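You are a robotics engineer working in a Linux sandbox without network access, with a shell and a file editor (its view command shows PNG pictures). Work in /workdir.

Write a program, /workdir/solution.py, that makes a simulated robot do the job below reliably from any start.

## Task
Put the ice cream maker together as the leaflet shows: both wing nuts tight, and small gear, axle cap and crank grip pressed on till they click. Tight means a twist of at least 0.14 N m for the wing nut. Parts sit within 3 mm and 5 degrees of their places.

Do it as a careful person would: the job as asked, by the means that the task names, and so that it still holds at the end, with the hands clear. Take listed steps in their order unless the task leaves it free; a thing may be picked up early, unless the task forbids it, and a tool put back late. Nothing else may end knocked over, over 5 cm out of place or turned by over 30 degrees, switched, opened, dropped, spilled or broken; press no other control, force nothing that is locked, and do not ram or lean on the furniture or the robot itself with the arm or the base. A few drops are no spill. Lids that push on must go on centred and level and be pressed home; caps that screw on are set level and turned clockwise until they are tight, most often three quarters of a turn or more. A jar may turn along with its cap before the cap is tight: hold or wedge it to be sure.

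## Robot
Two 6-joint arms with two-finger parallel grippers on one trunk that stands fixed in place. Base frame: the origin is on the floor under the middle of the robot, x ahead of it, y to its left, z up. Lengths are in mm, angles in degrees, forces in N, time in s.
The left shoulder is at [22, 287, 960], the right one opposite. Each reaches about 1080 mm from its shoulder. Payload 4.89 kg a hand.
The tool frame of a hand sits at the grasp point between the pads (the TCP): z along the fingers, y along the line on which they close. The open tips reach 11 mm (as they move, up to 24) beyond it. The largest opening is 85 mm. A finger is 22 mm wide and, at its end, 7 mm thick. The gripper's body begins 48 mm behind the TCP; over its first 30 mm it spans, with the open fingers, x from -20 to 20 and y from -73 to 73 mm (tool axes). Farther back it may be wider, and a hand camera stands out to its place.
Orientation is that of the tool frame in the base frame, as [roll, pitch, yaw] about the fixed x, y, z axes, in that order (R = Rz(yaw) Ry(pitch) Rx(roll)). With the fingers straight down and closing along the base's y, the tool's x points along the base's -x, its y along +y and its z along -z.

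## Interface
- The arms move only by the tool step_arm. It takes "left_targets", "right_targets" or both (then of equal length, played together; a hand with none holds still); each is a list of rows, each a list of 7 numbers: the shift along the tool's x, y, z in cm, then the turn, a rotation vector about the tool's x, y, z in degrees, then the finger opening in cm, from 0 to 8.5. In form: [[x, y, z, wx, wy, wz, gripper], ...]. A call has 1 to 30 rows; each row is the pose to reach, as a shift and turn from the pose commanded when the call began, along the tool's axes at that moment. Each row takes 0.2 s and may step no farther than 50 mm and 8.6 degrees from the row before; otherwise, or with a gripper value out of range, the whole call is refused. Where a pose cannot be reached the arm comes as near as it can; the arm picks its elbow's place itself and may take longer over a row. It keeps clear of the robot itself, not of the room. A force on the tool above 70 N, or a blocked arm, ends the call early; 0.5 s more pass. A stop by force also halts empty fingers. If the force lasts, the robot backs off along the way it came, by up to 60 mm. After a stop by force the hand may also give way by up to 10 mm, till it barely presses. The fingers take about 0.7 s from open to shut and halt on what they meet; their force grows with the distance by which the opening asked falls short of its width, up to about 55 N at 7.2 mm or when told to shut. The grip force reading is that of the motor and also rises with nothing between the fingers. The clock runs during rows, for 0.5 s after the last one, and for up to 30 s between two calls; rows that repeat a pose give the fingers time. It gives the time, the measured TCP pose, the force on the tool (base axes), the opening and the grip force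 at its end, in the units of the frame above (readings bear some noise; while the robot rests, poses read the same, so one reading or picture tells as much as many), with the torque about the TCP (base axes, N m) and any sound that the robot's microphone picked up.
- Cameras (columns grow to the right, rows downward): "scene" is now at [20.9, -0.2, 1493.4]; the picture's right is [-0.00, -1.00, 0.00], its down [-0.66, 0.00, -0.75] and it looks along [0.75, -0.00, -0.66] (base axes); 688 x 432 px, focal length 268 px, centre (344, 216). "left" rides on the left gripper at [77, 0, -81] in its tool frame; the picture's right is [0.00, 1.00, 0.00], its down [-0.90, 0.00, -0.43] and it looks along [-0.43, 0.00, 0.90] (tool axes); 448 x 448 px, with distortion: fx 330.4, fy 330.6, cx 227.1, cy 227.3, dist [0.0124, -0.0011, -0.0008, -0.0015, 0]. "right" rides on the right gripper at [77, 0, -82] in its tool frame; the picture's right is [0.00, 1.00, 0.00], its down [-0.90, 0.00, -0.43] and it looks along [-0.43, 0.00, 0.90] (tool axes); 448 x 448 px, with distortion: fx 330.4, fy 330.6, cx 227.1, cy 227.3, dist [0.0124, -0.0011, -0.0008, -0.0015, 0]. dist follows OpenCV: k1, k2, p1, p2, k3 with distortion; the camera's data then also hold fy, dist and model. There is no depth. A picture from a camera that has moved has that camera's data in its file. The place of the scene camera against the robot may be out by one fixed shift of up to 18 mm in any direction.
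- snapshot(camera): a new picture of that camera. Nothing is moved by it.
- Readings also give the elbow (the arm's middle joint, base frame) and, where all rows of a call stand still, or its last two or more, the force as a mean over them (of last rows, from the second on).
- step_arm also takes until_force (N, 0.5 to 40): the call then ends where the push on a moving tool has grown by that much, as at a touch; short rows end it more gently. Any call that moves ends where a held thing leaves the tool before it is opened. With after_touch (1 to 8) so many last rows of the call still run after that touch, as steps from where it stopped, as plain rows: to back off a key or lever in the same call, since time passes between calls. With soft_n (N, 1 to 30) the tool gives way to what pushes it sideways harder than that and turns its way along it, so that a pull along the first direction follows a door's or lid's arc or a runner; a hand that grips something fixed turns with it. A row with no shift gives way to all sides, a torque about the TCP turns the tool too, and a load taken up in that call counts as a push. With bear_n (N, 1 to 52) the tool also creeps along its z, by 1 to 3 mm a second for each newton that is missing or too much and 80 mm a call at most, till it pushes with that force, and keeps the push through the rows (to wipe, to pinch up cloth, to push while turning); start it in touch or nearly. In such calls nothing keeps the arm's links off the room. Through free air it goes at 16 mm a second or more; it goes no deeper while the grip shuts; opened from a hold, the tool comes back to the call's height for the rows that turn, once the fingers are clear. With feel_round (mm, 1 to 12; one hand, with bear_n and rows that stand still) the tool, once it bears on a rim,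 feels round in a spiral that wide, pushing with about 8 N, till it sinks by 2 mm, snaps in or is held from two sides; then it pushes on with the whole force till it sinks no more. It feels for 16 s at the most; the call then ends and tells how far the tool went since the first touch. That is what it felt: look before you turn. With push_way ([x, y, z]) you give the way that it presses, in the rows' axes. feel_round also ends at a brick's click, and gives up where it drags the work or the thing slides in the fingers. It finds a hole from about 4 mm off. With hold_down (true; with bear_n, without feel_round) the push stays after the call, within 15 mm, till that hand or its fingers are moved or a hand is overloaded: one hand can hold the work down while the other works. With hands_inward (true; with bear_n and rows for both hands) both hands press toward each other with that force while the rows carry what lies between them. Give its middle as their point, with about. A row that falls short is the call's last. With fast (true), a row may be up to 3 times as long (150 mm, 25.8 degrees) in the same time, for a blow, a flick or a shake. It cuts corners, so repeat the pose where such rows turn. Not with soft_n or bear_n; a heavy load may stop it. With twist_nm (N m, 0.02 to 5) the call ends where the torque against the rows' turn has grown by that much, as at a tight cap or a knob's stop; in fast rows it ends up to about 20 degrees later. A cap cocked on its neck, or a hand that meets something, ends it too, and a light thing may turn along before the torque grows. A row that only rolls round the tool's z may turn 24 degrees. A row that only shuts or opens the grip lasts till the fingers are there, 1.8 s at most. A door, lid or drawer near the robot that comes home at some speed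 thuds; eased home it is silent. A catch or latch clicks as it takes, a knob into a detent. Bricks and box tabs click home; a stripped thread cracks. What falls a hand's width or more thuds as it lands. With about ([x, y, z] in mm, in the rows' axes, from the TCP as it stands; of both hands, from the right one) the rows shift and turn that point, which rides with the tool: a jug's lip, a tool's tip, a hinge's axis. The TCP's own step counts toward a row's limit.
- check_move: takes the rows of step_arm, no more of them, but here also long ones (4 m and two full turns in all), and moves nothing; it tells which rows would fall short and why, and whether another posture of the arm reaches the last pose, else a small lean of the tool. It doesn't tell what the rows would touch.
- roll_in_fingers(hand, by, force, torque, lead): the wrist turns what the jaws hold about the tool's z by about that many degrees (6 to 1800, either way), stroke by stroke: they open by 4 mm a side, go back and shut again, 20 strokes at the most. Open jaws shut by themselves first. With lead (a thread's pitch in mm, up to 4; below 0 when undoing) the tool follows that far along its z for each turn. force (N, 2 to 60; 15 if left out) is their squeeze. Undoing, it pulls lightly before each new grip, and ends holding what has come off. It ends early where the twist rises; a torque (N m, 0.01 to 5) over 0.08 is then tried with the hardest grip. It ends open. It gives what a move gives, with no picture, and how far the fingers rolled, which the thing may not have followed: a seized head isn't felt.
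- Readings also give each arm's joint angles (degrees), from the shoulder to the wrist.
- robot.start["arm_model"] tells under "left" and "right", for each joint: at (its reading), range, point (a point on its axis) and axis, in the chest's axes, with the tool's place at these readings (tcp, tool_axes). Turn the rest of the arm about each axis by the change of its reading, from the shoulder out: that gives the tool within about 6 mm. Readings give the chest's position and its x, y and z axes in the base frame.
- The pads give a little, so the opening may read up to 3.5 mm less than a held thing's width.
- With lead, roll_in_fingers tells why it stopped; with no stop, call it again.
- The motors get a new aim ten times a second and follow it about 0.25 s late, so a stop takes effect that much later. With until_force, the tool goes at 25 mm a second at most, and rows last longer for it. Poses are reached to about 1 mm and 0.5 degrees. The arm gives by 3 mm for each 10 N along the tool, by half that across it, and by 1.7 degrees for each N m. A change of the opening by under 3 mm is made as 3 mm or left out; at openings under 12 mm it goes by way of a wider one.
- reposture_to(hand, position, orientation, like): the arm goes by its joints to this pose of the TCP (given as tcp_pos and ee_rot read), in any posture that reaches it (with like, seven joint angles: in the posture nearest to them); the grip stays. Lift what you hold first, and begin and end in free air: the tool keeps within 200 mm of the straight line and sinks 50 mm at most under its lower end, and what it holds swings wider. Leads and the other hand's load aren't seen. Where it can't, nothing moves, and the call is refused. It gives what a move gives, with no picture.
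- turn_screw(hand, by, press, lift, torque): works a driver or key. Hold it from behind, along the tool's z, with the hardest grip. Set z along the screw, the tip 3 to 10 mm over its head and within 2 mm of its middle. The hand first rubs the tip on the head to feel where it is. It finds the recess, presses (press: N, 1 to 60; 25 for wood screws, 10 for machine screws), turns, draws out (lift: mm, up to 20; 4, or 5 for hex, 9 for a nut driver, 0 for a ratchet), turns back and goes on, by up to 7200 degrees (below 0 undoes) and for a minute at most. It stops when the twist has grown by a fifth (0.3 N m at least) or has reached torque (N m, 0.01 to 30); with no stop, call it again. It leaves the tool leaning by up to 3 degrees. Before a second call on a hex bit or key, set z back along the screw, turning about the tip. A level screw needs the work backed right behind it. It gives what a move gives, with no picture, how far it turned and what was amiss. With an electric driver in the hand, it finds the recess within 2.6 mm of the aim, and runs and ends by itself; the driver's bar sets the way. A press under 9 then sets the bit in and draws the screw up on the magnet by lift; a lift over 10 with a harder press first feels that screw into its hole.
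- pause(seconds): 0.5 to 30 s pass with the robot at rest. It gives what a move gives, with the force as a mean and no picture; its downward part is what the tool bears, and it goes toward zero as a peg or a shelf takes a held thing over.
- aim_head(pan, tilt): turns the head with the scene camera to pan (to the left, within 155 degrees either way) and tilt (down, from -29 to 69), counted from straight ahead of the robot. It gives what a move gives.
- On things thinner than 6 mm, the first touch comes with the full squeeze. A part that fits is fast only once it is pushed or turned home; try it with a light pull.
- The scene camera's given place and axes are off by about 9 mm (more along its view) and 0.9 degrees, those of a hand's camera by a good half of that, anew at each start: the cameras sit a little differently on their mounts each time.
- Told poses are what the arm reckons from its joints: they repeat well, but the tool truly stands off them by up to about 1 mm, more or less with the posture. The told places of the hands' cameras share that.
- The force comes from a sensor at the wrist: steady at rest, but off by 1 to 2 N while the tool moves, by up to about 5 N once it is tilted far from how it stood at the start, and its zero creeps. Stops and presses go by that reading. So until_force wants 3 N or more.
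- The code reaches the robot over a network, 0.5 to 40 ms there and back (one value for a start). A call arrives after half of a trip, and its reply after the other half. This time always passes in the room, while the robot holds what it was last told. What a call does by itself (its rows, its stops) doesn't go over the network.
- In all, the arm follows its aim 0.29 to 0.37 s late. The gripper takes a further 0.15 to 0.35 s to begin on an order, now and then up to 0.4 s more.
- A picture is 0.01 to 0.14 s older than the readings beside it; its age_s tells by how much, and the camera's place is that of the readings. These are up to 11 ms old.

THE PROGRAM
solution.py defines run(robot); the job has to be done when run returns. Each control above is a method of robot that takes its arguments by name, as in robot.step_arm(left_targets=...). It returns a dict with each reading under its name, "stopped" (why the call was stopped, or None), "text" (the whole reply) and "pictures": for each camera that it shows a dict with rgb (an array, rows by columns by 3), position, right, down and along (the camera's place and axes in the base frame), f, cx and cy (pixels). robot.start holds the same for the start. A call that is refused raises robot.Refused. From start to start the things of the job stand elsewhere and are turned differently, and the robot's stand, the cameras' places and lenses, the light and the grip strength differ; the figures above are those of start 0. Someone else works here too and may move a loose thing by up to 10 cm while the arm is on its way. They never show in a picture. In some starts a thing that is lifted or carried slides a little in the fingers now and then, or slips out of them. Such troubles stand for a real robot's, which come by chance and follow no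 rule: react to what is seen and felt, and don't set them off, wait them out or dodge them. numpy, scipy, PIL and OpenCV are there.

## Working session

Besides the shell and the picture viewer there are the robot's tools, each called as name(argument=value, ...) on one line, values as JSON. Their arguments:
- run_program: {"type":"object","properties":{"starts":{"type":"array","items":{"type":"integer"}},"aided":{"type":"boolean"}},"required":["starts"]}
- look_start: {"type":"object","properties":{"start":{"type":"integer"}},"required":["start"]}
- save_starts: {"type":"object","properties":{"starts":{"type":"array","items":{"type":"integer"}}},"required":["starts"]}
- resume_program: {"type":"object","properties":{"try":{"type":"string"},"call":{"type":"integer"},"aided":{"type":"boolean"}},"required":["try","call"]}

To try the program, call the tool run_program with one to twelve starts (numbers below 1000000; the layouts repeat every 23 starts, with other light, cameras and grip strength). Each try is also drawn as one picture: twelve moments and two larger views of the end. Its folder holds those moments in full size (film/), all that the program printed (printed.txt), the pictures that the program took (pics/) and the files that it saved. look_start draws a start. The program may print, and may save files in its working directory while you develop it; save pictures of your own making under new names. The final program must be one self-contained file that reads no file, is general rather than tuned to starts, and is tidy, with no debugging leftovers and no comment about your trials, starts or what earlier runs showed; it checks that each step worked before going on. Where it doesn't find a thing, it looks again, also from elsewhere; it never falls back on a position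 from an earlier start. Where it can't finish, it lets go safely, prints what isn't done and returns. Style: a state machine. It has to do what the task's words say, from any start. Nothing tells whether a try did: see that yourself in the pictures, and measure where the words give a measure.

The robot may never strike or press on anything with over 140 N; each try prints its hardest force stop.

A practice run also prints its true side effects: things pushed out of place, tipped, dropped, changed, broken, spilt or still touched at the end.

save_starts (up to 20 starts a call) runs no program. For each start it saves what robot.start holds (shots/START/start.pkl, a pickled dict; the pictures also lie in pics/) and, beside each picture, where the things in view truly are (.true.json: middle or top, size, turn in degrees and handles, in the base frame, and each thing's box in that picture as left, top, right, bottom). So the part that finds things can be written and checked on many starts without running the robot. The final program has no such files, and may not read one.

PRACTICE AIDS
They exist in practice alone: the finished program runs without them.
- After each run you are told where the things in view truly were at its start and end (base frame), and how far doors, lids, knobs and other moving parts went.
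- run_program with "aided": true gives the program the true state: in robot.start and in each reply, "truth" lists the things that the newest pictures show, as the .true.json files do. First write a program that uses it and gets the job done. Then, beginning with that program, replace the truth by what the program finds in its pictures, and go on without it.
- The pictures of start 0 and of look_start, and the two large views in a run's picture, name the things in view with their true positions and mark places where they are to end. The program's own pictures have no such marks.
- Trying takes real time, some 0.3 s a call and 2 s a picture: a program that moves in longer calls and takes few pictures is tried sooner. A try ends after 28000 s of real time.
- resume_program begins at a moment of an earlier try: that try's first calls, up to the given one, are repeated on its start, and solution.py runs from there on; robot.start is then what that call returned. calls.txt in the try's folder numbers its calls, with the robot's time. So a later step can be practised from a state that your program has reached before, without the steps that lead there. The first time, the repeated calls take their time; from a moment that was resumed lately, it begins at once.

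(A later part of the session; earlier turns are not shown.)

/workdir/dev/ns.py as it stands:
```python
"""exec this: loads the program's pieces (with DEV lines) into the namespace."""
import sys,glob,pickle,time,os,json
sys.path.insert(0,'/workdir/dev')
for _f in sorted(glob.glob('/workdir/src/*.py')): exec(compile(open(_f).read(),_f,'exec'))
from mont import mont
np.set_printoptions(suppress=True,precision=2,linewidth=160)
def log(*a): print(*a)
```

```bash
cd /workdir && cat src/70_planning.py src/80_handling.py
```

```text
# ---------------------------------------------------------------- planning grasps

DETOUR, HOVER = 3.0, 138.0

# Tool poses in a part's frame that meet the same width; only exact ones serve to build the part in.
Grasps = namedtuple('Grasps', 'poses prices width exact')
# One carrying of a part from a start: to a landing on the mat, or without one into the machine.
Hop = namedtuple('Hop', 'price arm start grasp width landing')


def pinches(spot, width, depths, most_lean=56, azimuths=(0,), asides=(-7, -4, 0, 4, 7), floor=-99, price=0, exact=True):
    """Grasps that have a spot of a part so deep behind the fingers' ends, and keep these over a floor."""
    poses, prices, tip = [], [], fingertip(width)
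    for azimuth, lean in itertools.product(azimuths, range(-most_lean, most_lean + 1, 8)):
        axes = tool_axes(azimuth, lean)
        for depth, aside in itertools.product(depths, asides):
            pose = frame(spot - axes @ (aside, 0, tip - depth), axes)
            if apply(pose, [(-11, 0, tip), (11, 0, tip)])[:, 2].min() > floor:
                poses.append(pose)
                prices.append(price + 3 / depth + (aside / 9) ** 2)
    return Grasps(np.array(poses), np.array(prices), width, exact)


def wing_pinches():
    """Grasps on the two edges of one wing of a lying nut."""
    across, _, along = turn((0, 1, 0), 25).T
    poses, prices = [], []
    for side, pitch, depth, flip in itertools.product((-1, 1), range(-8, 33, 8), (3, 4.5), (0, 180)):
        axes = np.c_[along, side * across, (0, side, 0)] @ turn((0, 1, 0), pitch)
        poses.append(frame(12.5 * along + 5.3 * across - axes @ (-11, 0, fingertip(9) - depth), axes @ turn(UP, flip)))
        prices.append(3 / depth + abs(pitch) / 20)
    return Grasps(np.array(poses), np.array(prices), 9.2, False)


def closings(points):
    """Where level jaws would hold points given in their axes: the tool's places, the widths and the prices."""
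    x, y, z = points.T
    sideways, ahead = (a.reshape(-1, 1) for a in np.meshgrid(np.linspace(x.min() - 5, x.max() + 5, 13),
                                                             z.min() + np.linspace(3, min(np.ptp(z), 38), 8)))
    inner, outer = ((abs(x - sideways) < 11 + margin) & (z < ahead + margin) for margin in (-1.5, 1.5))

    def ends(covered, values):
        return np.array([np.where(covered, sign * values, -99).max(axis=1) for sign in (1, -1)])

    both = ends(outer, y)
    widths = both.sum(axis=0)
    twist = np.max([widths - ends(outer, y + 0.06 * lever).sum(axis=0) for lever in (x, -x, z, -z)], axis=0) / 0.06
    good = ((both - ends(inner, y)).max(axis=0) < 0.7) & (widths > 5) & (widths < 70) & (twist < 0.22 * widths)
    places = np.c_[sideways, (both[0] - both[1]) / 2, ahead[:, 0] - fingertip(widths)][good]
    return places, widths[good], 3 + abs(places[:, 0]) / 15 + 5 * np.maximum(twist, 0)[good] / widths[good]


def improvised(space, arms, shape, pose):
    """Rough grasps that suit a part just as it lies."""
    skin = apply(pose, shape.skin(int(45 * shape.radius)))
    middle, found = skin.mean(axis=0), []
    for azimuth, lean, skew in itertools.product(range(0, 180, 10), range(-48, 49, 12), (-12, 0, 12)):
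        axes = tool_axes(azimuth, lean) @ turn((1, 0, 0), skew)
        for place, width, price in zip(*closings((skin - middle) @ axes)):
            found += [(frame(middle + axes @ place, axes * flip), price, 2 * np.ceil(width / 2))
                      for flip in ((1, 1, 1), (-1, -1, 1))]
    for width in sorted({width for _, _, width in found}):
        tools, prices = map(np.array, zip(*[(tool, price) for tool, price, met in found if met == width]))
        totals = prices + tool_prices(space, arms, tools, width, 'take').min(axis=0)
        best = np.argsort(totals)[:min(25, np.isfinite(totals).sum())]
        if len(best):
            yield Grasps(inverse(pose) @ tools[best], prices[best], width, False)


ROUND = range(0, 360, 15)
GRASPS = {
    'can': [pinches((0, 40.5, 78), 4.5, (12, 16), 32, asides=(0,), floor=0),
            pinches((0, 40.5, 78), 4.5, (10,), asides=(0,), price=3, exact=False)],
    'dasher': [pinches((0, 0, 110), 9.6, (7,), 48, ROUND[:12], (0,)),
               pinches((0, 0, 106), 9.6, (2, 3, 4), 72, price=2)],
    'cover': [pinches((0, 0, 17.5), 23.6, (2, 3, 4.5), floor=12)],
    'bridge': [pinches((AXLE_X, 0, 27), 9.4, (8,), 48, ROUND, (0,), 10.5),
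               *[pinches((0, y, 4.5), 28, (3, 5), 24, (-90, 90), price=0.5) for y in (-40, 40)]],
    'nut': [pinches((0, 0, 5), 14, (2, 3, 4), 32), wing_pinches(),
            pinches((0, 0, 14), 2.7, (2.5, 4), 16, floor=9.2, price=1),
            pinches((0, 0, 12.2), 33, (2, 3), 176, (90,), (-5, 0, 5), price=4, exact=False)],
    'bush': [pinches((0, 0, 12.5), 24, (2, 3, 4.5, 7), 176)],
    'spacer': [pinches((0, 0, 5), 24, (2, 3, 4), 120)],
    'gear': [pinches((0, 0, 5.5), 34.3, (2, 3, 4)), pinches((0, 0, 5), 35.5, (4,), 64, (90,), price=3, exact=False)],
    'wheel': [pinches((PIN_X, 0, 23), 7.8, (5, 8), 48, ROUND, (0,), 11.5)],
    'cap': [pinches((0, 0, 7.5), 18.2, (2, 3, 4.5, 6), 176)],
    'grip': [pinches((0, 0, 27), 22.6, (5, 8), 176)],
}

# How a part may be let go on the mat, and how it then rests.
SET_DOWNS = {
    **{name: [(STANDING, STANDING)] for name in GRASPS},
    **{name: [(STANDING, STANDING), (KINDS[name].rests[-1],) * 2] for name in ('bush', 'cap', 'grip')},
    'dasher': [(lying(90, 90), lying(90, 90))],
    'nut': [(STANDING, STANDING), (lying(24), STANDING), (lying(88), lying(90))],
}


def alike(pose, period):
    """The poses that differ from a pose by a turn about its axis; a round part's first has its x level."""
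    start = 0 if period else heading(pose[2, :2]) + 90
    return np.array([pose @ frame(rotation=turn(UP, start + angle)) for angle in range(0, 360, period or 15)])


def posture_price(tools, building):
    """Upright hands with level jaws are best; for building in, the camera should look straight down."""
    lean, skew = np.degrees(np.arccos(np.clip(-tools[:, 2, 2], -1, 1))), tools[:, 2, 1]
    sight = unit(tools[:, :3, :3] @ (-77, 0, 105))[:, 2]
    return np.where(lean < 72, (lean / 60) ** 2 + 6 * skew ** 2 + building * 1.5 * (1 - sight ** 2), np.inf)


def tool_prices(space, arms, tools, width, purpose, lift=READY):
    """For each arm the prices of tool poses that are to take a part, to leave it or to build it in."""
    prices = np.tile(posture_price(tools, purpose == 'build'), (len(arms), 1))
    alive = np.isfinite(prices[0])
    prices[:, alive] += [space.strain(arm, tools[alive], lift) for arm in arms]
    alive = np.isfinite(prices).any(axis=0)
    prices[:, alive] += space.crowding(tools[alive], width, 9 if purpose == 'leave' else 1.5)
    return prices


def grasp_prices(space, arms, families, poses, purpose, lift=READY):
    """For each arm, each of a part's alike poses and each grasp, the price of holding the part so."""
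    tables = []
    for family in families:
        tools = (poses[:, None] @ family.poses).reshape(-1, 4, 4)
        prices = tool_prices(space, arms, tools, family.width, purpose, lift).reshape(len(arms), len(poses), -1)
        tables.append(prices + family.prices / 2 + (np.inf if purpose == 'build' and not family.exact else 0))
    return np.concatenate(tables, axis=2)


def landings(space, kind, rotation):
    """The ways to set a part down on the mat, each as its pose when let go and its pose at rest."""
    ways = SET_DOWNS[kind.name]
    rest = min(kind.rests, key=lambda rest: angle_between(rest[2], rotation[2]))
    if kind.name != 'dasher' and min(abs(let_go[2, 2] - rotation[2, 2]) for let_go, _ in ways) > 0.2:
        level = turn(UP, -heading(rotation[:, 0])) @ rotation
        ways = [*ways, (level, swing(level @ rest[2], UP) @ level)]
    for spot, (let_go, rest) in itertools.product(space.free_spots(5), ways):
        for yawed in headings(kind, let_go, 30):
            way = [resting(kind.shape, turn_, spot, space.board[2, 3]) for turn_ in (yawed, yawed @ let_go.T @ rest)]
            if space.room.under(apply(way[0], kind.shape.skin(150))).min() > 8:
                yield way


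def cheapest_hop(space, arms, thing, families, ways, goals, lift):
    """The first hop of the cheapest chain of hops over the given landings into the machine."""
    def prices(pose, purpose):
        return grasp_prices(space, arms, families, alike(pose, thing.kind.period), purpose)

    starts, take = alike(thing.pose, thing.kind.period), prices(thing.pose, 'take')
    poses = np.concatenate([family.poses for family in families])
    for failed in thing.failed_grasps:
        take += 2 * (abs((starts[:, None] @ poses - failed) / (0.2, 0.2, 0.2, 6)).max(axis=(2, 3)) < 1)
    ends = grasp_prices(space, arms, families, goals, 'build', lift).min(axis=1)[None]
    if ways:
        leave, retake = (np.array([prices(way[k], purpose).min(axis=1) for way in ways])
                         for k, purpose in enumerate(('leave', 'take')))
        for _ in range(3):
            onward = (retake + ends.min(axis=0)).min(axis=(1, 2), keepdims=True)
            ends = np.concatenate([ends[:1], leave + DETOUR + onward])
    totals = take.min(axis=1) + ends
    end, arm, grasp = np.unravel_index(np.argmin(totals), totals.shape)
    start = starts[np.argmin(take[arm, :, grasp])]
    width = [family.width for family in families for _ in family.prices][grasp]
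    return Hop(totals.min(), arms[arm], start, poses[grasp], width, ways[end - 1] if end else None)


def plan_hop(space, arms, thing, goals, lift):
    """How to carry a loose part next: straight in if that is easy, else by way of the mat."""
    families = GRASPS[thing.kind.name]
    hop = cheapest_hop(space, arms, thing, families, [], goals, lift)
    if hop.price > DETOUR + 2.5:
        ways = list(landings(space, thing.kind, thing.pose[:3, :3]))
        hop = cheapest_hop(space, arms, thing, families, ways, goals, lift)
        if hop.price > 5 * DETOUR:
            rough = improvised(space, arms, thing.shape, alike(thing.pose, thing.kind.period)[0])
            hop = cheapest_hop(space, arms, thing, [*families, *rough], ways, goals, lift)
    return hop
# ---------------------------------------------------------------- moving among the things

# Views of half the board: the spot against the board's middle, the distance, the azimuth and the lean.
SURVEY = [(35, 10, 340, -15, 44), (75, 90, 370, -55, 28), (-85, 110, 350, -10, 15), (85, 260, 380, 5, 36),
          (-85, 290, 360, 45, 18), (55, 400, 360, -40, 25), (-55, 410, 350, -5, 12)]
LIFTS = (0, 20, 40, 65, 90, 120, 150, 190, 240)


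class Trouble(Exception):
    """Something did not go as planned."""


class Crew:
    """Both arms at the table: they travel clear of things and of each other, and find places to look from."""

    def __init__(self, robot):
        self.link = Link(robot)
        self.arms = [Arm(self.link, name) for name in ('left', 'right')]
        self.scene = None

    def space(self, *but):
        """The room for the hands; while something is missing, it may stand anywhere."""
        relief = self.scene.relief(*but)
        missing = [thing for thing in self.scene.things if thing.pose is None and thing.held is None]
        if missing:
            height = max(np.ptp(thing.shape.vertices[:, 2]) for thing in missing) + 5
            relief = relief.with_points(apply(self.scene.board, lattice((200, 470, 0), CELL) + UP * height))
        return Space(relief, self.scene.board)

    def route(self, arm, goal, opening):
        """The lowest clear way to a goal: straight up, over by the joints, straight down."""
        space, start = self.space(), arm.aim
        loads = [apply(thing.held, thing.shape.skin(200)) for thing in self.scene.things if thing.held is not None]
        points = np.vstack([part(width) for part in (finger_points, body_points) for width in (arm.width, opening)] + loads)
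        ends = []
        for pose in (start, goal):
            raised = np.array([arm.in_reach(shifted(pose, UP * lift)) for lift in LIFTS])
            ends.append([(LIFTS[k], raised[1:k + 1], raised[k]) for k in np.flatnonzero(space.passable(arm, raised, points))])
        for (_, up, high), (_, down, over) in sorted(itertools.product(*ends), key=lambda pair: pair[0][0] + pair[1][0]):
            arc = arm.arc(high, over)
            if arc and space.passable(arm, np.array(arc), points).all():
                rise, fall = ([pose for a, b in zip(way, way[1:]) for pose in arm.line(a, b)]
                              for way in ([start, *up], [*down[::-1], goal]))
                return rise, arc, fall
        raise Trouble('there is no clear way')

    def travel(self, arm, goal, opening=None):
        """Takes a hand to a pose, and changes its opening on the way; the other hand makes room."""
        self.park(*[other for other in self.arms if other is not arm])
        self.go(arm, goal, opening)

    def go(self, arm, goal, opening):
        rise, arc, fall = self.route(arm, goal, arm.width if opening is None else opening)
        stopped = arm.follow(rise)
        arm.opening = arm.opening if opening is None else opening
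        stopped = stopped or arm.follow(arc + arc[-1:] * bool(fall) + fall + [goal] * 2)
        if stopped or gap(arm.pose, goal)[0] > 12:
            raise Trouble(f'the move was cut short: {stopped}')
        if max(gap(arm.pose, goal)) > 2:
            arm.aim = arm.pose

    def park(self, *arms):
        for arm in arms:
            place = frame((560, 420 * arm.side, 1030), DOWNWARD)
            if gap(arm.pose, place)[0] > 40:
                self.go(arm, place, None)

    def survey(self, arm, shift):
        """Pictures of an arm's half of the board."""
        views = []
        for x, y, distance, azimuth, lean in SURVEY:
            spot = self.scene.board[:3, 3] + (x + shift, arm.side * (y + shift), 0)
            self.travel(arm, arm.in_reach(arm.watching(spot, distance, arm.side * (azimuth + shift), lean)), WIDE_OPEN)
            views.append(arm.photograph())
        return views

    def views_of(self, spot, radius, count, *but, arm=None, best_lean=34):
        """Pictures of a spot from several sides, as near as a thing of that radius allows."""
        arm = arm or min(self.arms, key=lambda arm: np.linalg.norm(arm.base - spot))
        choices = np.array(list(itertools.product((0, 35, 80, 150), range(-120, 121, 20), (10, 22, 34, 46, 58))))
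        tools = np.array([arm.watching(spot, 175 + 1.3 * radius + more, heading(spot - arm.base) + azimuth, lean)
                          for more, azimuth, lean in choices])
        eyes = (tools @ arm.mount)[:, :3, 3]
        points = np.vstack([finger_points(WIDE_OPEN), body_points(WIDE_OPEN)])
        shown = self.space(*but).shown(spot + lattice((1, 1, 0), 1) * min(0.6 * radius, 20), eyes)
        prices = arm.strain(tools) + choices[:, 0] / 70 + abs(choices[:, 2] - best_lean) / 30 + 4 * (1 - shown)
        prices[~self.space().passable(arm, tools, points)] = np.inf
        views = []
        while len(views) < count and np.isfinite(prices.min()):
            best = np.argmin(prices + abs(arm.solve(tools)[0][:, 5] - arm.solve(arm.pose)[0][5]) / 150)
            self.travel(arm, tools[best], WIDE_OPEN)
            views.append(arm.photograph())
            apart = np.degrees(np.arccos(np.clip(unit(eyes - spot) @ unit(eyes[best] - spot), -1, 1)))
            prices += 4 * np.maximum(1 - apart / 42, 0)
        return views
```

```bash
cd /workdir && cat dev/tl.sh dev/lg.sh dev/notes.py dev/ed.py; for s in 115 117 118 120 122 123 124 126 129 130 133 136; do echo "--- $s"; grep -B0 -E '^!!' runs/025_start$s/log.txt | cut -c1-120 | tr '\n' '|'; echo; done
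```

```text
#!/bin/bash
# tl.sh RUN FROM TO: compact log without torque, truth and travel lines
/workdir/dev/lg.sh "$1" "$2" "$3" 400 | grep -v 'truth\|  track\|^ track' | sed -e 's/T\[[^]]*\] //' -e 's/; the commanded pose is now the measured one//' -e 's/ call [0-9]* time.*//' | grep -v 'w8[45]\.*[0-9]* *$' | cut -c1-${4:-130}
#!/bin/bash
# lg.sh RUN FROM TO [width]: part of a log, compact
f=$(ls -d /workdir/runs/$1* | tail -1)/log.txt
awk "/$2/{p=1} p{print} p&&/$3/{exit}" $f | sed -e 's/; ice cream maker tub.*//' -e 's/ hand): the force on the tool changed.*/ TOUCH/' -e 's/in row \([0-9]*\) (\(left\|right\)/r\1/' -e 's/, /,/g' -e "s/'//g" -e 's/\.0\b//g' -e 's/until_force: /uf/' -e 's/  */ /g' | cut -c1-${4:-170}
"""notes.py RUN k k k ...: overlays of noted fits -> /tmp/n.png"""
exec(open('/workdir/dev/ns.py').read())
run=sorted(glob.glob('/workdir/runs/%s*'%sys.argv[1]))[-1]; N=pickle.load(open(run+'/notes.pkl','rb'))
PIC=dict(zip([int(l.split()[0]) for l in open(run+'/calls.txt') if 'snapshot' in l],sorted([f for f in glob.glob(run+'/pics/*.png') if '/000_' not in f],key=lambda f:int(os.path.basename(f).split('_')[0]))))
def shp(v,f): return Shape((v.astype(float),f.astype(int)))
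def view_of(n,pose,tool,hand):
    f=PIC[n[0]][:-4]; j=json.load(open(f+'.json')); j=j.get('camera',j)
    pic=dict(j,rgb=cv2.imread(f+'.png')[...,::-1]); 
    if 'f' not in pic: pic['f']=pic['fx']
    return View(pic,pose,tool,[(shp(v,f_),p) for v,f_,p in hand])
def draw(v,items,size=400,pad=14,dots=True):
    P=np.vstack([v.outline(sh,po,500)[1] for sh,po in items])
    if len(P): c=(P.min(0)+P.max(0))/2; r=(P.max(0)-P.min(0)).max()/2+pad
    else: c,r=np.array([224,224]),224
    if os.environ.get('FULL'): c,r=np.array([224,224]),224
    sc=size/2/r; M=np.array([[-sc,0,size/2+sc*c[0]],[0,-sc,size/2+sc*c[1]]])
    im=cv2.warpAffine(np.ascontiguousarray(v.picture['rgb'][...,::-1]),M,(size,size),flags=cv2.INTER_CUBIC)
    if dots:
        for p in P@M[:,:2].T+M[:,2]: cv2.circle(im,tuple(np.round(p).astype(int)),1 if sc>4 else 0,(255,0,255),-1)
    return im
if __name__=='__main__' and len(sys.argv)>2:
    ims=[]; S=int(os.environ.get('S',380))
    for k in sys.argv[2:]:
        _,tag,views,items=N[int(k)]
        for vw in views:
            im=draw(view_of(*vw),[(shp(v,f),p) for v,f,p in items],S); cv2.putText(im,'%s %s c%d'%(k,tag,vw[0][0]),(4,16),0,.55,(0,255,255),1); ims.append(im)
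    c=min(len(ims),int(os.environ.get('C',4))); ims+=[0*ims[0]]*(-len(ims)%c)
    cv2.imwrite('/tmp/n.png',np.vstack([np.hstack(ims[i:i+c]) for i in range(0,len(ims),c)]))
def sub(path, old, new, count=1):
    path='/workdir/src/'+path; s=open(path).read()
    assert s.count(old)>=1, (path, old)
    open(path,'w').write(s.replace(old,new,count))
def between(path, a, b, new):
    path='/workdir/src/'+path; s=open(path).read(); i=s.index(a); j=s.index(b,i) if b else len(s)
    open(path,'w').write(s[:i]+new+s[j:])
--- 115
!! TROUBLE Trouble('the part is not in the hand')|--|!! TROUBLE Trouble('the move was cut short: stopped in row 7 (left hand): the held thing left the tool; the commanded po|--|!! TROUBLE Trouble('the move was cut short: stopped in row 8 (right hand): the held thing left the tool; the commanded p|--|!! TROUBLE Trouble('the part is not in the hand')|--|!! TROUBLE Trouble('the part is not fast')|--|!! TROUBLE Trouble('the part is not fast')|
--- 117
!! TROUBLE Trouble('the move was cut short: stopped in row 6 (left hand): the held thing left the tool; the commanded po|--|!! TROUBLE Trouble('the part is not in the machine')|--|!! TROUBLE Trouble('the move was cut short: stopped in row 2 (right hand): the held thing left the tool; the commanded p|--|!! TROUBLE Trouble('the part is caught')|--|!! TROUBLE Trouble('the part is not fast')|--|!! TROUBLE Trouble('the part is not fast')|
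--- 118
!! TROUBLE Trouble('the move was cut short: stopped in row 4 (right hand): the held thing left the tool; the commanded p|--|!! TROUBLE Trouble('no grasp suits the part')|--|!! TROUBLE Trouble('no grasp suits the part')|--|!! TROUBLE Trouble('no grasp suits the part')|--|!! TROUBLE Trouble('no grasp suits the part')|--|!! TROUBLE Trouble('no grasp suits the part')|
--- 120
!! TROUBLE Trouble('the move was cut short: stopped in row 4 (left hand): the held thing left the tool; the commanded po|--|!! TROUBLE Trouble('the part is not fast')|--|!! TROUBLE Trouble('the machine is not where it was')|
--- 122
!! TROUBLE Trouble('the part is not fast')|--|!! TROUBLE Trouble('the machine is not where it was')|--|!! TROUBLE Trouble('the part is not fast')|--|!! TROUBLE out of place|--|!! TROUBLE Trouble('the part finds no way in')|--|!! TROUBLE Trouble('the part is not where it was')|
--- 123
!! TROUBLE Trouble('the machine is not where it was')|--|!! TROUBLE Trouble('the part has moved')|--|!! TROUBLE Trouble('the part is not where it was')|--|!! TROUBLE Trouble('the machine is not where it was')|--|!! TROUBLE Trouble('the machine is not where it was')|--|!! TROUBLE Trouble('the machine is not where it was')|
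--- 124
!! TROUBLE Trouble('the move was cut short: stopped in row 7 (left hand): the held thing left the tool; the commanded po|--|!! TROUBLE Trouble('the part is not fast')|--|!! TROUBLE Trouble('the move was cut short: stopped in row 12 (right hand): the held thing left the tool; the commanded |--|!! TROUBLE Trouble('the part is not fast')|
--- 126
!! TROUBLE Trouble('the move was cut short: stopped in row 6 (left hand): the held thing left the tool; the commanded po|--|!! TROUBLE Trouble('the part is not in the hand')|--|!! TROUBLE Trouble('the part is not fast')|--|!! TROUBLE Trouble('the machine is not where it was')|--|!! TROUBLE Trouble('the part is not fast')|--|!! TROUBLE Trouble('the machine is not where it was')|
--- 129
!! TROUBLE Trouble('the move was cut short: stopped in row 7 (left hand): the held thing left the tool; the commanded po|--|!! TROUBLE Trouble('the part is not fast')|
--- 130
!! TROUBLE Trouble('the machine is not where it was')|--|!! TROUBLE Trouble('the machine is not where it was')|--|!! TROUBLE Trouble('the machine is not where it was')|--|!! TROUBLE Trouble('the move was cut short: stopped in row 9 (left hand): the held thing left the tool; the commanded po|--|!! TROUBLE Trouble('the part is not in the hand')|--|!! TROUBLE Trouble('the machine is not where it was')|
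--- 133
!! TROUBLE Trouble('no grasp suits the part')|--|!! TROUBLE Trouble('no grasp suits the part')|--|!! TROUBLE Trouble('no grasp suits the part')|--|!! TROUBLE Trouble('no grasp suits the part')|--|!! TROUBLE Trouble('no grasp suits the part')|--|!! TROUBLE Trouble('no grasp suits the part')|
--- 136
!! TROUBLE Trouble('the part is not in the hand')|--|!! TROUBLE Trouble('the part is not fast')|--|!! TROUBLE Trouble('the machine is not where it was')|--|!! TROUBLE Trouble('the part is not fast')|--|!! TROUBLE Trouble('the machine is not where it was')|--|!! TROUBLE Trouble('the machine is not where it was')|
```

```bash
cd /workdir && ls runs/025_start122 && dev/tl.sh 025_start122 '== press axle cap' NOMATCH 170 | head -130
```

```text
calls.txt
film
film.png
log.txt
notes.pkl
pics
printed.txt
solution.py
== press axle cap
 . 391 [848.9] r n3 p[897,-1,967.5] F[-0.8,0.3,0.2] w0 
machine 0.47 [838.7 1.4 758.8] tilt 0 yaw -1.8 #88
 base cap 0 [ 57.8 -0.5 138. ] tilt 0 yaw -149.4 #89
== check axle cap
machine 0.5 [839.6 0.3 759. ] tilt 0 yaw -1.6 #90
check 0.79 off [ 0.45 -0.67 1.54] tilt 0.44 yaw -151.29 #91
!! TROUBLE Trouble(the part is not fast)
== recover axle cap
== choose axle cap
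== press axle cap
 . 398 [860.3] r n3 p[896.8,-1.3,968] F[-0.2,0.7,-0.4] w0 
machine 0.41 [840.1 0.8 758.9] tilt 0 yaw -1.6 #92
 base cap 0.75 [ 57.6 -0.9 138.6] tilt 0.4 yaw -149.7 #93
 . 400 [861.5] r n2 p[897.6,-1.3,946] F[-0.5,0.6,0] w0 
 . 401 [864] r n10 {uf3.5} p[898,-1.2,938.5] F[-0.3,0.6,0.7] w0 r10 TOUCH
 . 402 [865.1] r n2 p[898,-1.2,938.4] F[-0.7,0.3,3.2] w0 
 . 403 [866.1] r n2 p[898.3,-1.2,938.2] F[-1.1,0.5,6.2] w0 
 . 404 [867.2] r n2 p[898.2,-0.8,938.1] F[-1.5,-1.4,10.8] w0 
 . 405 [868.3] r n2 p[898.5,-0.8,937.9] F[-4,-2.5,15.5] w0 
 . 406 [869.4] r n2 p[898.6,-1,936.9] F[-5,-2.3,20.4] w0 [heard: snap]
 . 407 [871] r n5 p[898.7,-0.2,973.1] F[-0.5,0.4,-0.8] w0 
== check axle cap
machine 0.49 [839.9 0.4 759. ] tilt 0 yaw -1.5 #94
check 0.8 off [ 0.23 -0.74 0.56] tilt 0.56 yaw -151.2 #95
== choose axle cap
== look crank grip
look 0.79 [ 747.4 -372.9 768.3] tilt 85.4 yaw -122.8 #96
== plan crank grip
plan [ 732.4 -363.1 769.7] tilt 85.4 yaw -122.8 roll 4 2.15 right w 22.6 lean 45.43 to None
== pick crank grip
 . 418 [891.1] r n19 p[708.4,-338.5,848.8] F[0.5,0.3,0.6] w33.2 
 . 419 [893.6] r n9 p[682.5,-330.8,825.7] F[-0.5,0.7,1.2] w33.2 
ready 0.46 of 0.48 [-0.1 -0.2 0.6] tilt 0.4 yaw -0 #97
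 . 421 [897] r n13 {uf4.5} p[718.1,-354.2,784.2] F[-0.4,0.7,1.2] w33.2 
 . 422 [898] r n2 p[717,-353,784.2] F[-0.6,0.6,1.2] w33.2 
 . 423 [899.7] r n2 p[717,-353.1,784.3] F[-0.3,0.9,1.3] w22.4 
 . 424 [901.2] r n4 {uf15} p[717.1,-352.9,797.7] F[-0.4,0.5,0.1] w22.4 
== line_up crank grip
 . 425 [902.2] r n1 p[716.7,-352.7,817.5] F[-0.8,0.5,0.5] w22.4 
 . 426 [906.5] r n18 p[906,-123.9,918.5] F[-0.4,0.5,0.5] w22.4 
 . 427 [910] r n14 p[915.4,1.7,960] F[-0.6,1.1,0.7] w22.4 
held 0.39 slip [-0.53 -0.59 -0. ] moved [-0.34 0.72 -0.03] [-0.01 0.09 -0.08] [927.6 -1.3 923.1] tilt 0.2 yaw 163.7 #98
machine 0.02 [839.4 0.4 758.8] tilt 0 yaw -2.1 #99
machine 0.02 [839.4 0.4 758.8] tilt 0 yaw -2.1 #100
!! TROUBLE Trouble(the machine is not where it was)
== recover crank grip
 . 429 [912.7] r n9 {uf15} p[915.3,1.6,994.8] F[-1.1,1,0.1] w22.4 
== set_down crank grip
 . 430 [913.8] r n1 p[915.4,1.5,1014.4] F[-0.9,0.9,0] w22.4 
 . 431 [918.1] r n18 p[824.5,-259.7,832.4] F[1.2,-0.4,-1.1] w22.4 
 . 432 [921.2] r n12 p[734.9,-341.6,817.3] F[0.6,-0.1,-2.8] w22.4 
 . 433 [924] r n12 {uf4} p[735,-341.8,797.3] F[0.1,0.3,-2.3] w22.4 r12 TOUCH
 . 434 [925.1] r n3 {uf7} p[735,-341.8,797.3] F[0.1,0,-2] w22.4 r3 TOUCH
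set down [ 724. -336.1 760.3] tilt 0.1 yaw -30
 . 435 [926.6] r n2 p[735,-341.8,797.3] F[-0.1,0,-2.6] w34.1 
 . 436 [928.5] r n6 p[768.1,-361.4,842.9] F[-0.1,-0.2,-3] w34.1 
== choose crank grip
== look crank grip
look 0.71 [ 723.3 -335.1 759.3] tilt 0 yaw 1.9 #101
== plan crank grip
plan [ 723.3 -335. 777.3] tilt 0 yaw 1.9 roll 0 1.17 right w 22.6 lean 23.99 to None
== pick crank grip
 . 444 [945.4] r n15 p[754,-339,855.2] F[0.5,-0.4,-1.8] w33.7 
ready 0.48 of 0.46 [-0.1 -0.3 0. ] tilt 0 yaw 0 #102
 . 446 [948.9] r n14 {uf4.5} p[729.7,-336.5,800.6] F[0.9,-0.4,-1.7] w33.7 
 . 447 [950.4] r n2 p[729.7,-336.5,800.7] F[0.9,-0.3,-1.9] w22.9 
 . 448 [951.9] r n4 {uf15} p[729.6,-336.3,814.4] F[0.5,-0.7,-2] w22.9 
== line_up crank grip
 . 449 [957.5] r n24 p[922.8,-6.1,964.2] F[-0.8,0.6,-0.3] w22.9 
held 0.34 slip [-0.24 -0.11 -0. ] moved [-0.24 -0.08 0.05] [ 0.04 0.25 -0. ] [927.5 -1.6 922.9] tilt 0.2 yaw -136.3 #103
machine 0.47 [839. 1. 758.9] tilt 0 yaw -1.6 #104
 base wheel 0.6 [ 57.2 -0.7 126.1] tilt 0.2 yaw -0.2 #105
== insert crank grip
 . 451 [961.2] r n13 {uf4} p[923.5,-6,937.2] F[-0.7,0.8,0.5] w22.9 r13 TOUCH
peck 0 off [0.95 0.63] foot 137.07 gate 156
seated 137.07 of 139
 . 452 [962.9] r n2 p[923.5,-5.9,937.2] F[-1,0.8,-0.1] w33.7 
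 . 453 [964.8] r n6 p[905.1,-23.5,991.7] F[-0.4,1.3,-1.1] w33.7 
== press crank grip
 . 454 [966.2] r n3 p[925.7,-3.4,988.5] F[-1.2,0.8,-1.1] w0 
machine 0.45 [838.9 1.2 758.8] tilt 0 yaw -1.8 #106
 base grip 0 [ 89.3 0. 139. ] tilt 0 yaw -134.6 #107
== check crank grip
machine 0.52 [839.9 0.4 758.9] tilt 0 yaw -1.6 #108
check 0.44 off [0.35 0.48 1.27] tilt 0.22 yaw -136.53 #109
!! TROUBLE Trouble(the part is not fast)
== recover crank grip
== choose crank grip
== press crank grip
 . 461 [977.7] r n5 p[926.5,-4,987.8] F[-1.1,0.4,-0.7] w0 
machine 0.31 [840. 0.8 758.8] tilt 0 yaw -1.8 #110
 base grip 0.51 [ 88.8 0.7 137.3] tilt 0 yaw -134.9 #111
 . 463 [979] r n2 p[926.4,-3.9,965.4] F[-1,1.1,-0.5] w0 
 . 464 [981.3] r n10 {uf3.5} p[927,-4.1,957.5] F[-0.7,1.2,0.7] w0 r9 TOUCH
 . 465 [982.4] r n2 p[927.2,-3.4,957.3] F[-0.1,0.8,1.8] w0 
 . 466 [983.5] r n2 p[927.2,-3.4,957.3] F[0.2,0.8,1.9] w0 
 . 467 [984.5] r n2 p[927.4,-3.6,957] F[0.4,0.9,4.6] w0 
 . 468 [985.6] r n2 p[928.2,-3,956.6] F[-0.2,0.7,6.3] w0 
 . 469 [986.7] r n2 p[928.3,-2.8,956.4] F[-0.1,-0.1,9.6] w0 
 . 470 [987.8] r n2 p[929,-3,956] F[-1.7,0.4,12.3] w0 
 . 471 [988.8] r n2 p[929,-2.6,955.9] F[-1.3,-0.7,15.2] w0 
 . 472 [989.9] r n2 p[930.4,-2.6,954.2] F[1.5,0.9,15.5] w0 [heard: pop]
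 . 473 [991] r n2 p[931,-2.3,953.2] F[1.6,0,18.1] w0 [heard: snap]
 . 474 [992.7] r n5 p[930.3,-1.6,990.8] F[-0.9,1.5,-1.5] w0 
== check crank grip
machine 0.44 [839.6 0.8 758.8] tilt 0 yaw -1.6 #112
check 0.52 off [0.1 1.02 0.86] tilt 0.11 yaw -136.35 #113
== choose crank grip
== press axle cap
 . 479 [1002] r n17 p[895.6,-3.7,967.2] F[-0.4,0.9,-1.3] w0 
machine 0.45 [840. 0.4 758.8] tilt 0 yaw -1.6 #114
 base cap 0.12 [ 56. -0.3 137.6] tilt 0.6 yaw -149.7 #115
== check axle cap
 . 481 [1003.2] r n1 p[895.7,-3.7,987.3] F[-1.3,0.9,-1.5] w0 
machine 0.46 [839.7 0.5 758.9] tilt 0 yaw -1.6 #116
check 0.28 off [-4.23 -1.72 6.92] tilt 2.2 yaw -149.22 #117
!! TROUBLE out of place
== plan axle cap
plan [892.5 -2.5 910.6] tilt 2.2 yaw -149.2 roll 2 1.91 left w 18.2 lean 15.57 to None
== pick axle cap
 . 487 [1015.8] l n15 p[872.2,3,985.3] F[0.8,1.4,-0.6] w29.7 
ready 0.35 of 0.28 [-0.7 -0.9 -0.1] tilt 0.1 yaw 0 #118
 . 489 [1019.2] l n13 {uf4.5} p[886.2,-2.5,927.7] F[0.7,1.2,-0.3] w29.7 
 . 490 [1020.3] l n2 p[886.3,-2.4,928.6] F[0.9,1.2,0] w29.7 
 . 491 [1021.8] l n2 p[886.2,-1.4,929.5] F[-0.5,3.1,0.5] w18 
 . 492 [1023.2] l n4 {uf15} p[886.5,-1.8,942.5] F[0.8,1,-1.2] w18 
== line_up axle cap
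 . 493 [1024.5] l n2 p[886.8,-1.8,982.7] F[0.5,1.1,-0.9] w18 
 . 494 [1026.5] l n7 p[890.8,0.3,939.5] F[0.5,0.8,-0.2] w18 
```

```bash
cd /workdir && grep -A1 -E '^(check|held|look|ready)' runs/025_start122/log.txt | tail -42 | grep -v '^--' | cut -c1-220; S=300 python3 dev/notes.py 025_start122 109 113 115 117 118 99
```

```text
look 0.79 [ 747.4 -372.9  768.3] tilt 85.4 yaw -122.8 #96
    truth crank grip [733.0, -364.0, 770.0] yaw 46.0 tilt 85 z [753.0, 787.0]; ice cream maker tub [840.0, 0.0, 824.0] yaw -91.0 tilt 0 z [759.0, 889.0]
ready 0.46 of 0.48 [-0.1 -0.2  0.6] tilt 0.4 yaw -0.0 #97
    truth crank grip [733.0, -364.0, 770.0] yaw 46.0 tilt 85 z [753.0, 787.0]; ice cream maker tub [840.0, 0.0, 824.0] yaw -91.0 tilt 0 z [759.0, 889.0]
held 0.39 slip [-0.53 -0.59 -0.  ] moved [-0.34  0.72 -0.03] [-0.01  0.09 -0.08] [927.6  -1.3 923.1] tilt 0.2 yaw 163.7 #98
    truth crank grip [928.0, -3.0, 940.0] yaw -169.0 tilt 0 z [922.0, 958.0]; ice cream maker tub [840.0, 0.0, 824.0] yaw -91.0 tilt 0 z [759.0, 889.0]
look 0.71 [ 723.3 -335.1  759.3] tilt 0.0 yaw 1.9 #101
    truth crank grip [724.0, -335.0, 777.0] yaw -3.0 tilt 0 z [759.0, 795.0]; ice cream maker tub [840.0, 0.0, 824.0] yaw -91.0 tilt 0 z [759.0, 889.0]
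ready 0.48 of 0.46 [-0.1 -0.3  0. ] tilt 0.0 yaw 0.0 #102
    truth crank grip [724.0, -335.0, 777.0] yaw -3.0 tilt 0 z [759.0, 795.0]; ice cream maker tub [840.0, 0.0, 824.0] yaw -91.0 tilt 0 z [759.0, 889.0]
held 0.34 slip [-0.24 -0.11 -0.  ] moved [-0.24 -0.08  0.05] [ 0.04  0.25 -0.  ] [927.5  -1.6 922.9] tilt 0.2 yaw -136.3 #103
    truth crank grip [928.0, -2.0, 941.0] yaw -132.0 tilt 1 z [923.0, 959.0]; ice cream maker tub [840.0, 0.0, 824.0] yaw -91.0 tilt 0 z [759.0, 889.0]
check 0.44 off [0.35 0.48 1.27] tilt 0.22 yaw -136.53 #109
    truth crank grip [928.0, -2.0, 914.0] yaw -132.0 tilt 0 z [896.0, 932.0]; ice cream maker tub [840.0, 0.0, 824.0] yaw -91.0 tilt 0 z [759.0, 889.0]
check 0.52 off [0.1  1.02 0.86] tilt 0.11 yaw -136.35 #113
    truth crank grip [928.0, -1.0, 913.0] yaw -131.0 tilt 0 z [895.0, 931.0]; ice cream maker tub [840.0, 0.0, 824.0] yaw -91.0 tilt 0 z [759.0, 889.0]
check 0.28 off [-4.23 -1.72  6.92] tilt 2.2 yaw -149.22 #117
    truth axle cap [893.0, -3.0, 909.0] yaw 108.0 tilt 33 z [897.0, 922.0]; ice cream maker tub [840.0, 0.0, 824.0] yaw -91.0 tilt 0 z [759.0, 889.0]
ready 0.35 of 0.28 [-0.7 -0.9 -0.1] tilt 0.1 yaw 0.0 #118
    truth axle cap [893.0, -3.0, 909.0] yaw 108.0 tilt 33 z [897.0, 922.0]; ice cream maker tub [840.0, 0.0, 824.0] yaw -91.0 tilt 0 z [759.0, 889.0]
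held 0.26 slip [-1.2  -0.09  0.  ] moved [ 0.65 -0.28  0.97] [ 0.03 -0.01 -0.02] [897.1  -1.6 913.8] tilt 0.2 yaw -16.3 #119
    truth axle cap [898.0, -1.0, 919.0] yaw 95.0 tilt 33 z [907.0, 932.0]; ice cream maker tub [841.0, 0.0, 824.0] yaw -92.0 tilt 0 z [759.0, 889.0]
held 0.22 slip [ 0.02 -0.17  0.  ] moved [-0.06 -0.16 -0.01] [ 0.03  0.   -0.01] [897.5  -2.6 914.8] tilt 0.2 yaw -16.3 #122
    truth axle cap [898.0, -2.0, 921.0] yaw 95.0 tilt 33 z [908.0, 933.0]; ice cream maker tub [841.0, 0.0, 824.0] yaw -92.0 tilt 0 z [759.0, 889.0]
held 0.24 slip [-0.12 -0.1   0.  ] moved [ 0.04 -0.11  0.1 ] [ 0.02 -0.02 -0.01] [898.8  -2.6 914.9] tilt 0.1 yaw -16.3 #125
    truth axle cap [899.0, -2.0, 921.0] yaw 94.0 tilt 32 z [908.0, 933.0]; ice cream maker tub [841.0, 0.0, 824.0] yaw -92.0 tilt 0 z [759.0, 889.0]
look 0.43 [900.2 -16.9 767.9] tilt 90.2 yaw -158.3 #128
    truth axle cap [894.0, -1.0, 910.0] yaw 88.0 tilt 32 z [897.0, 922.0]; ice cream maker tub [841.0, 0.0, 824.0] yaw -92.0 tilt 0 z [759.0, 889.0]
```

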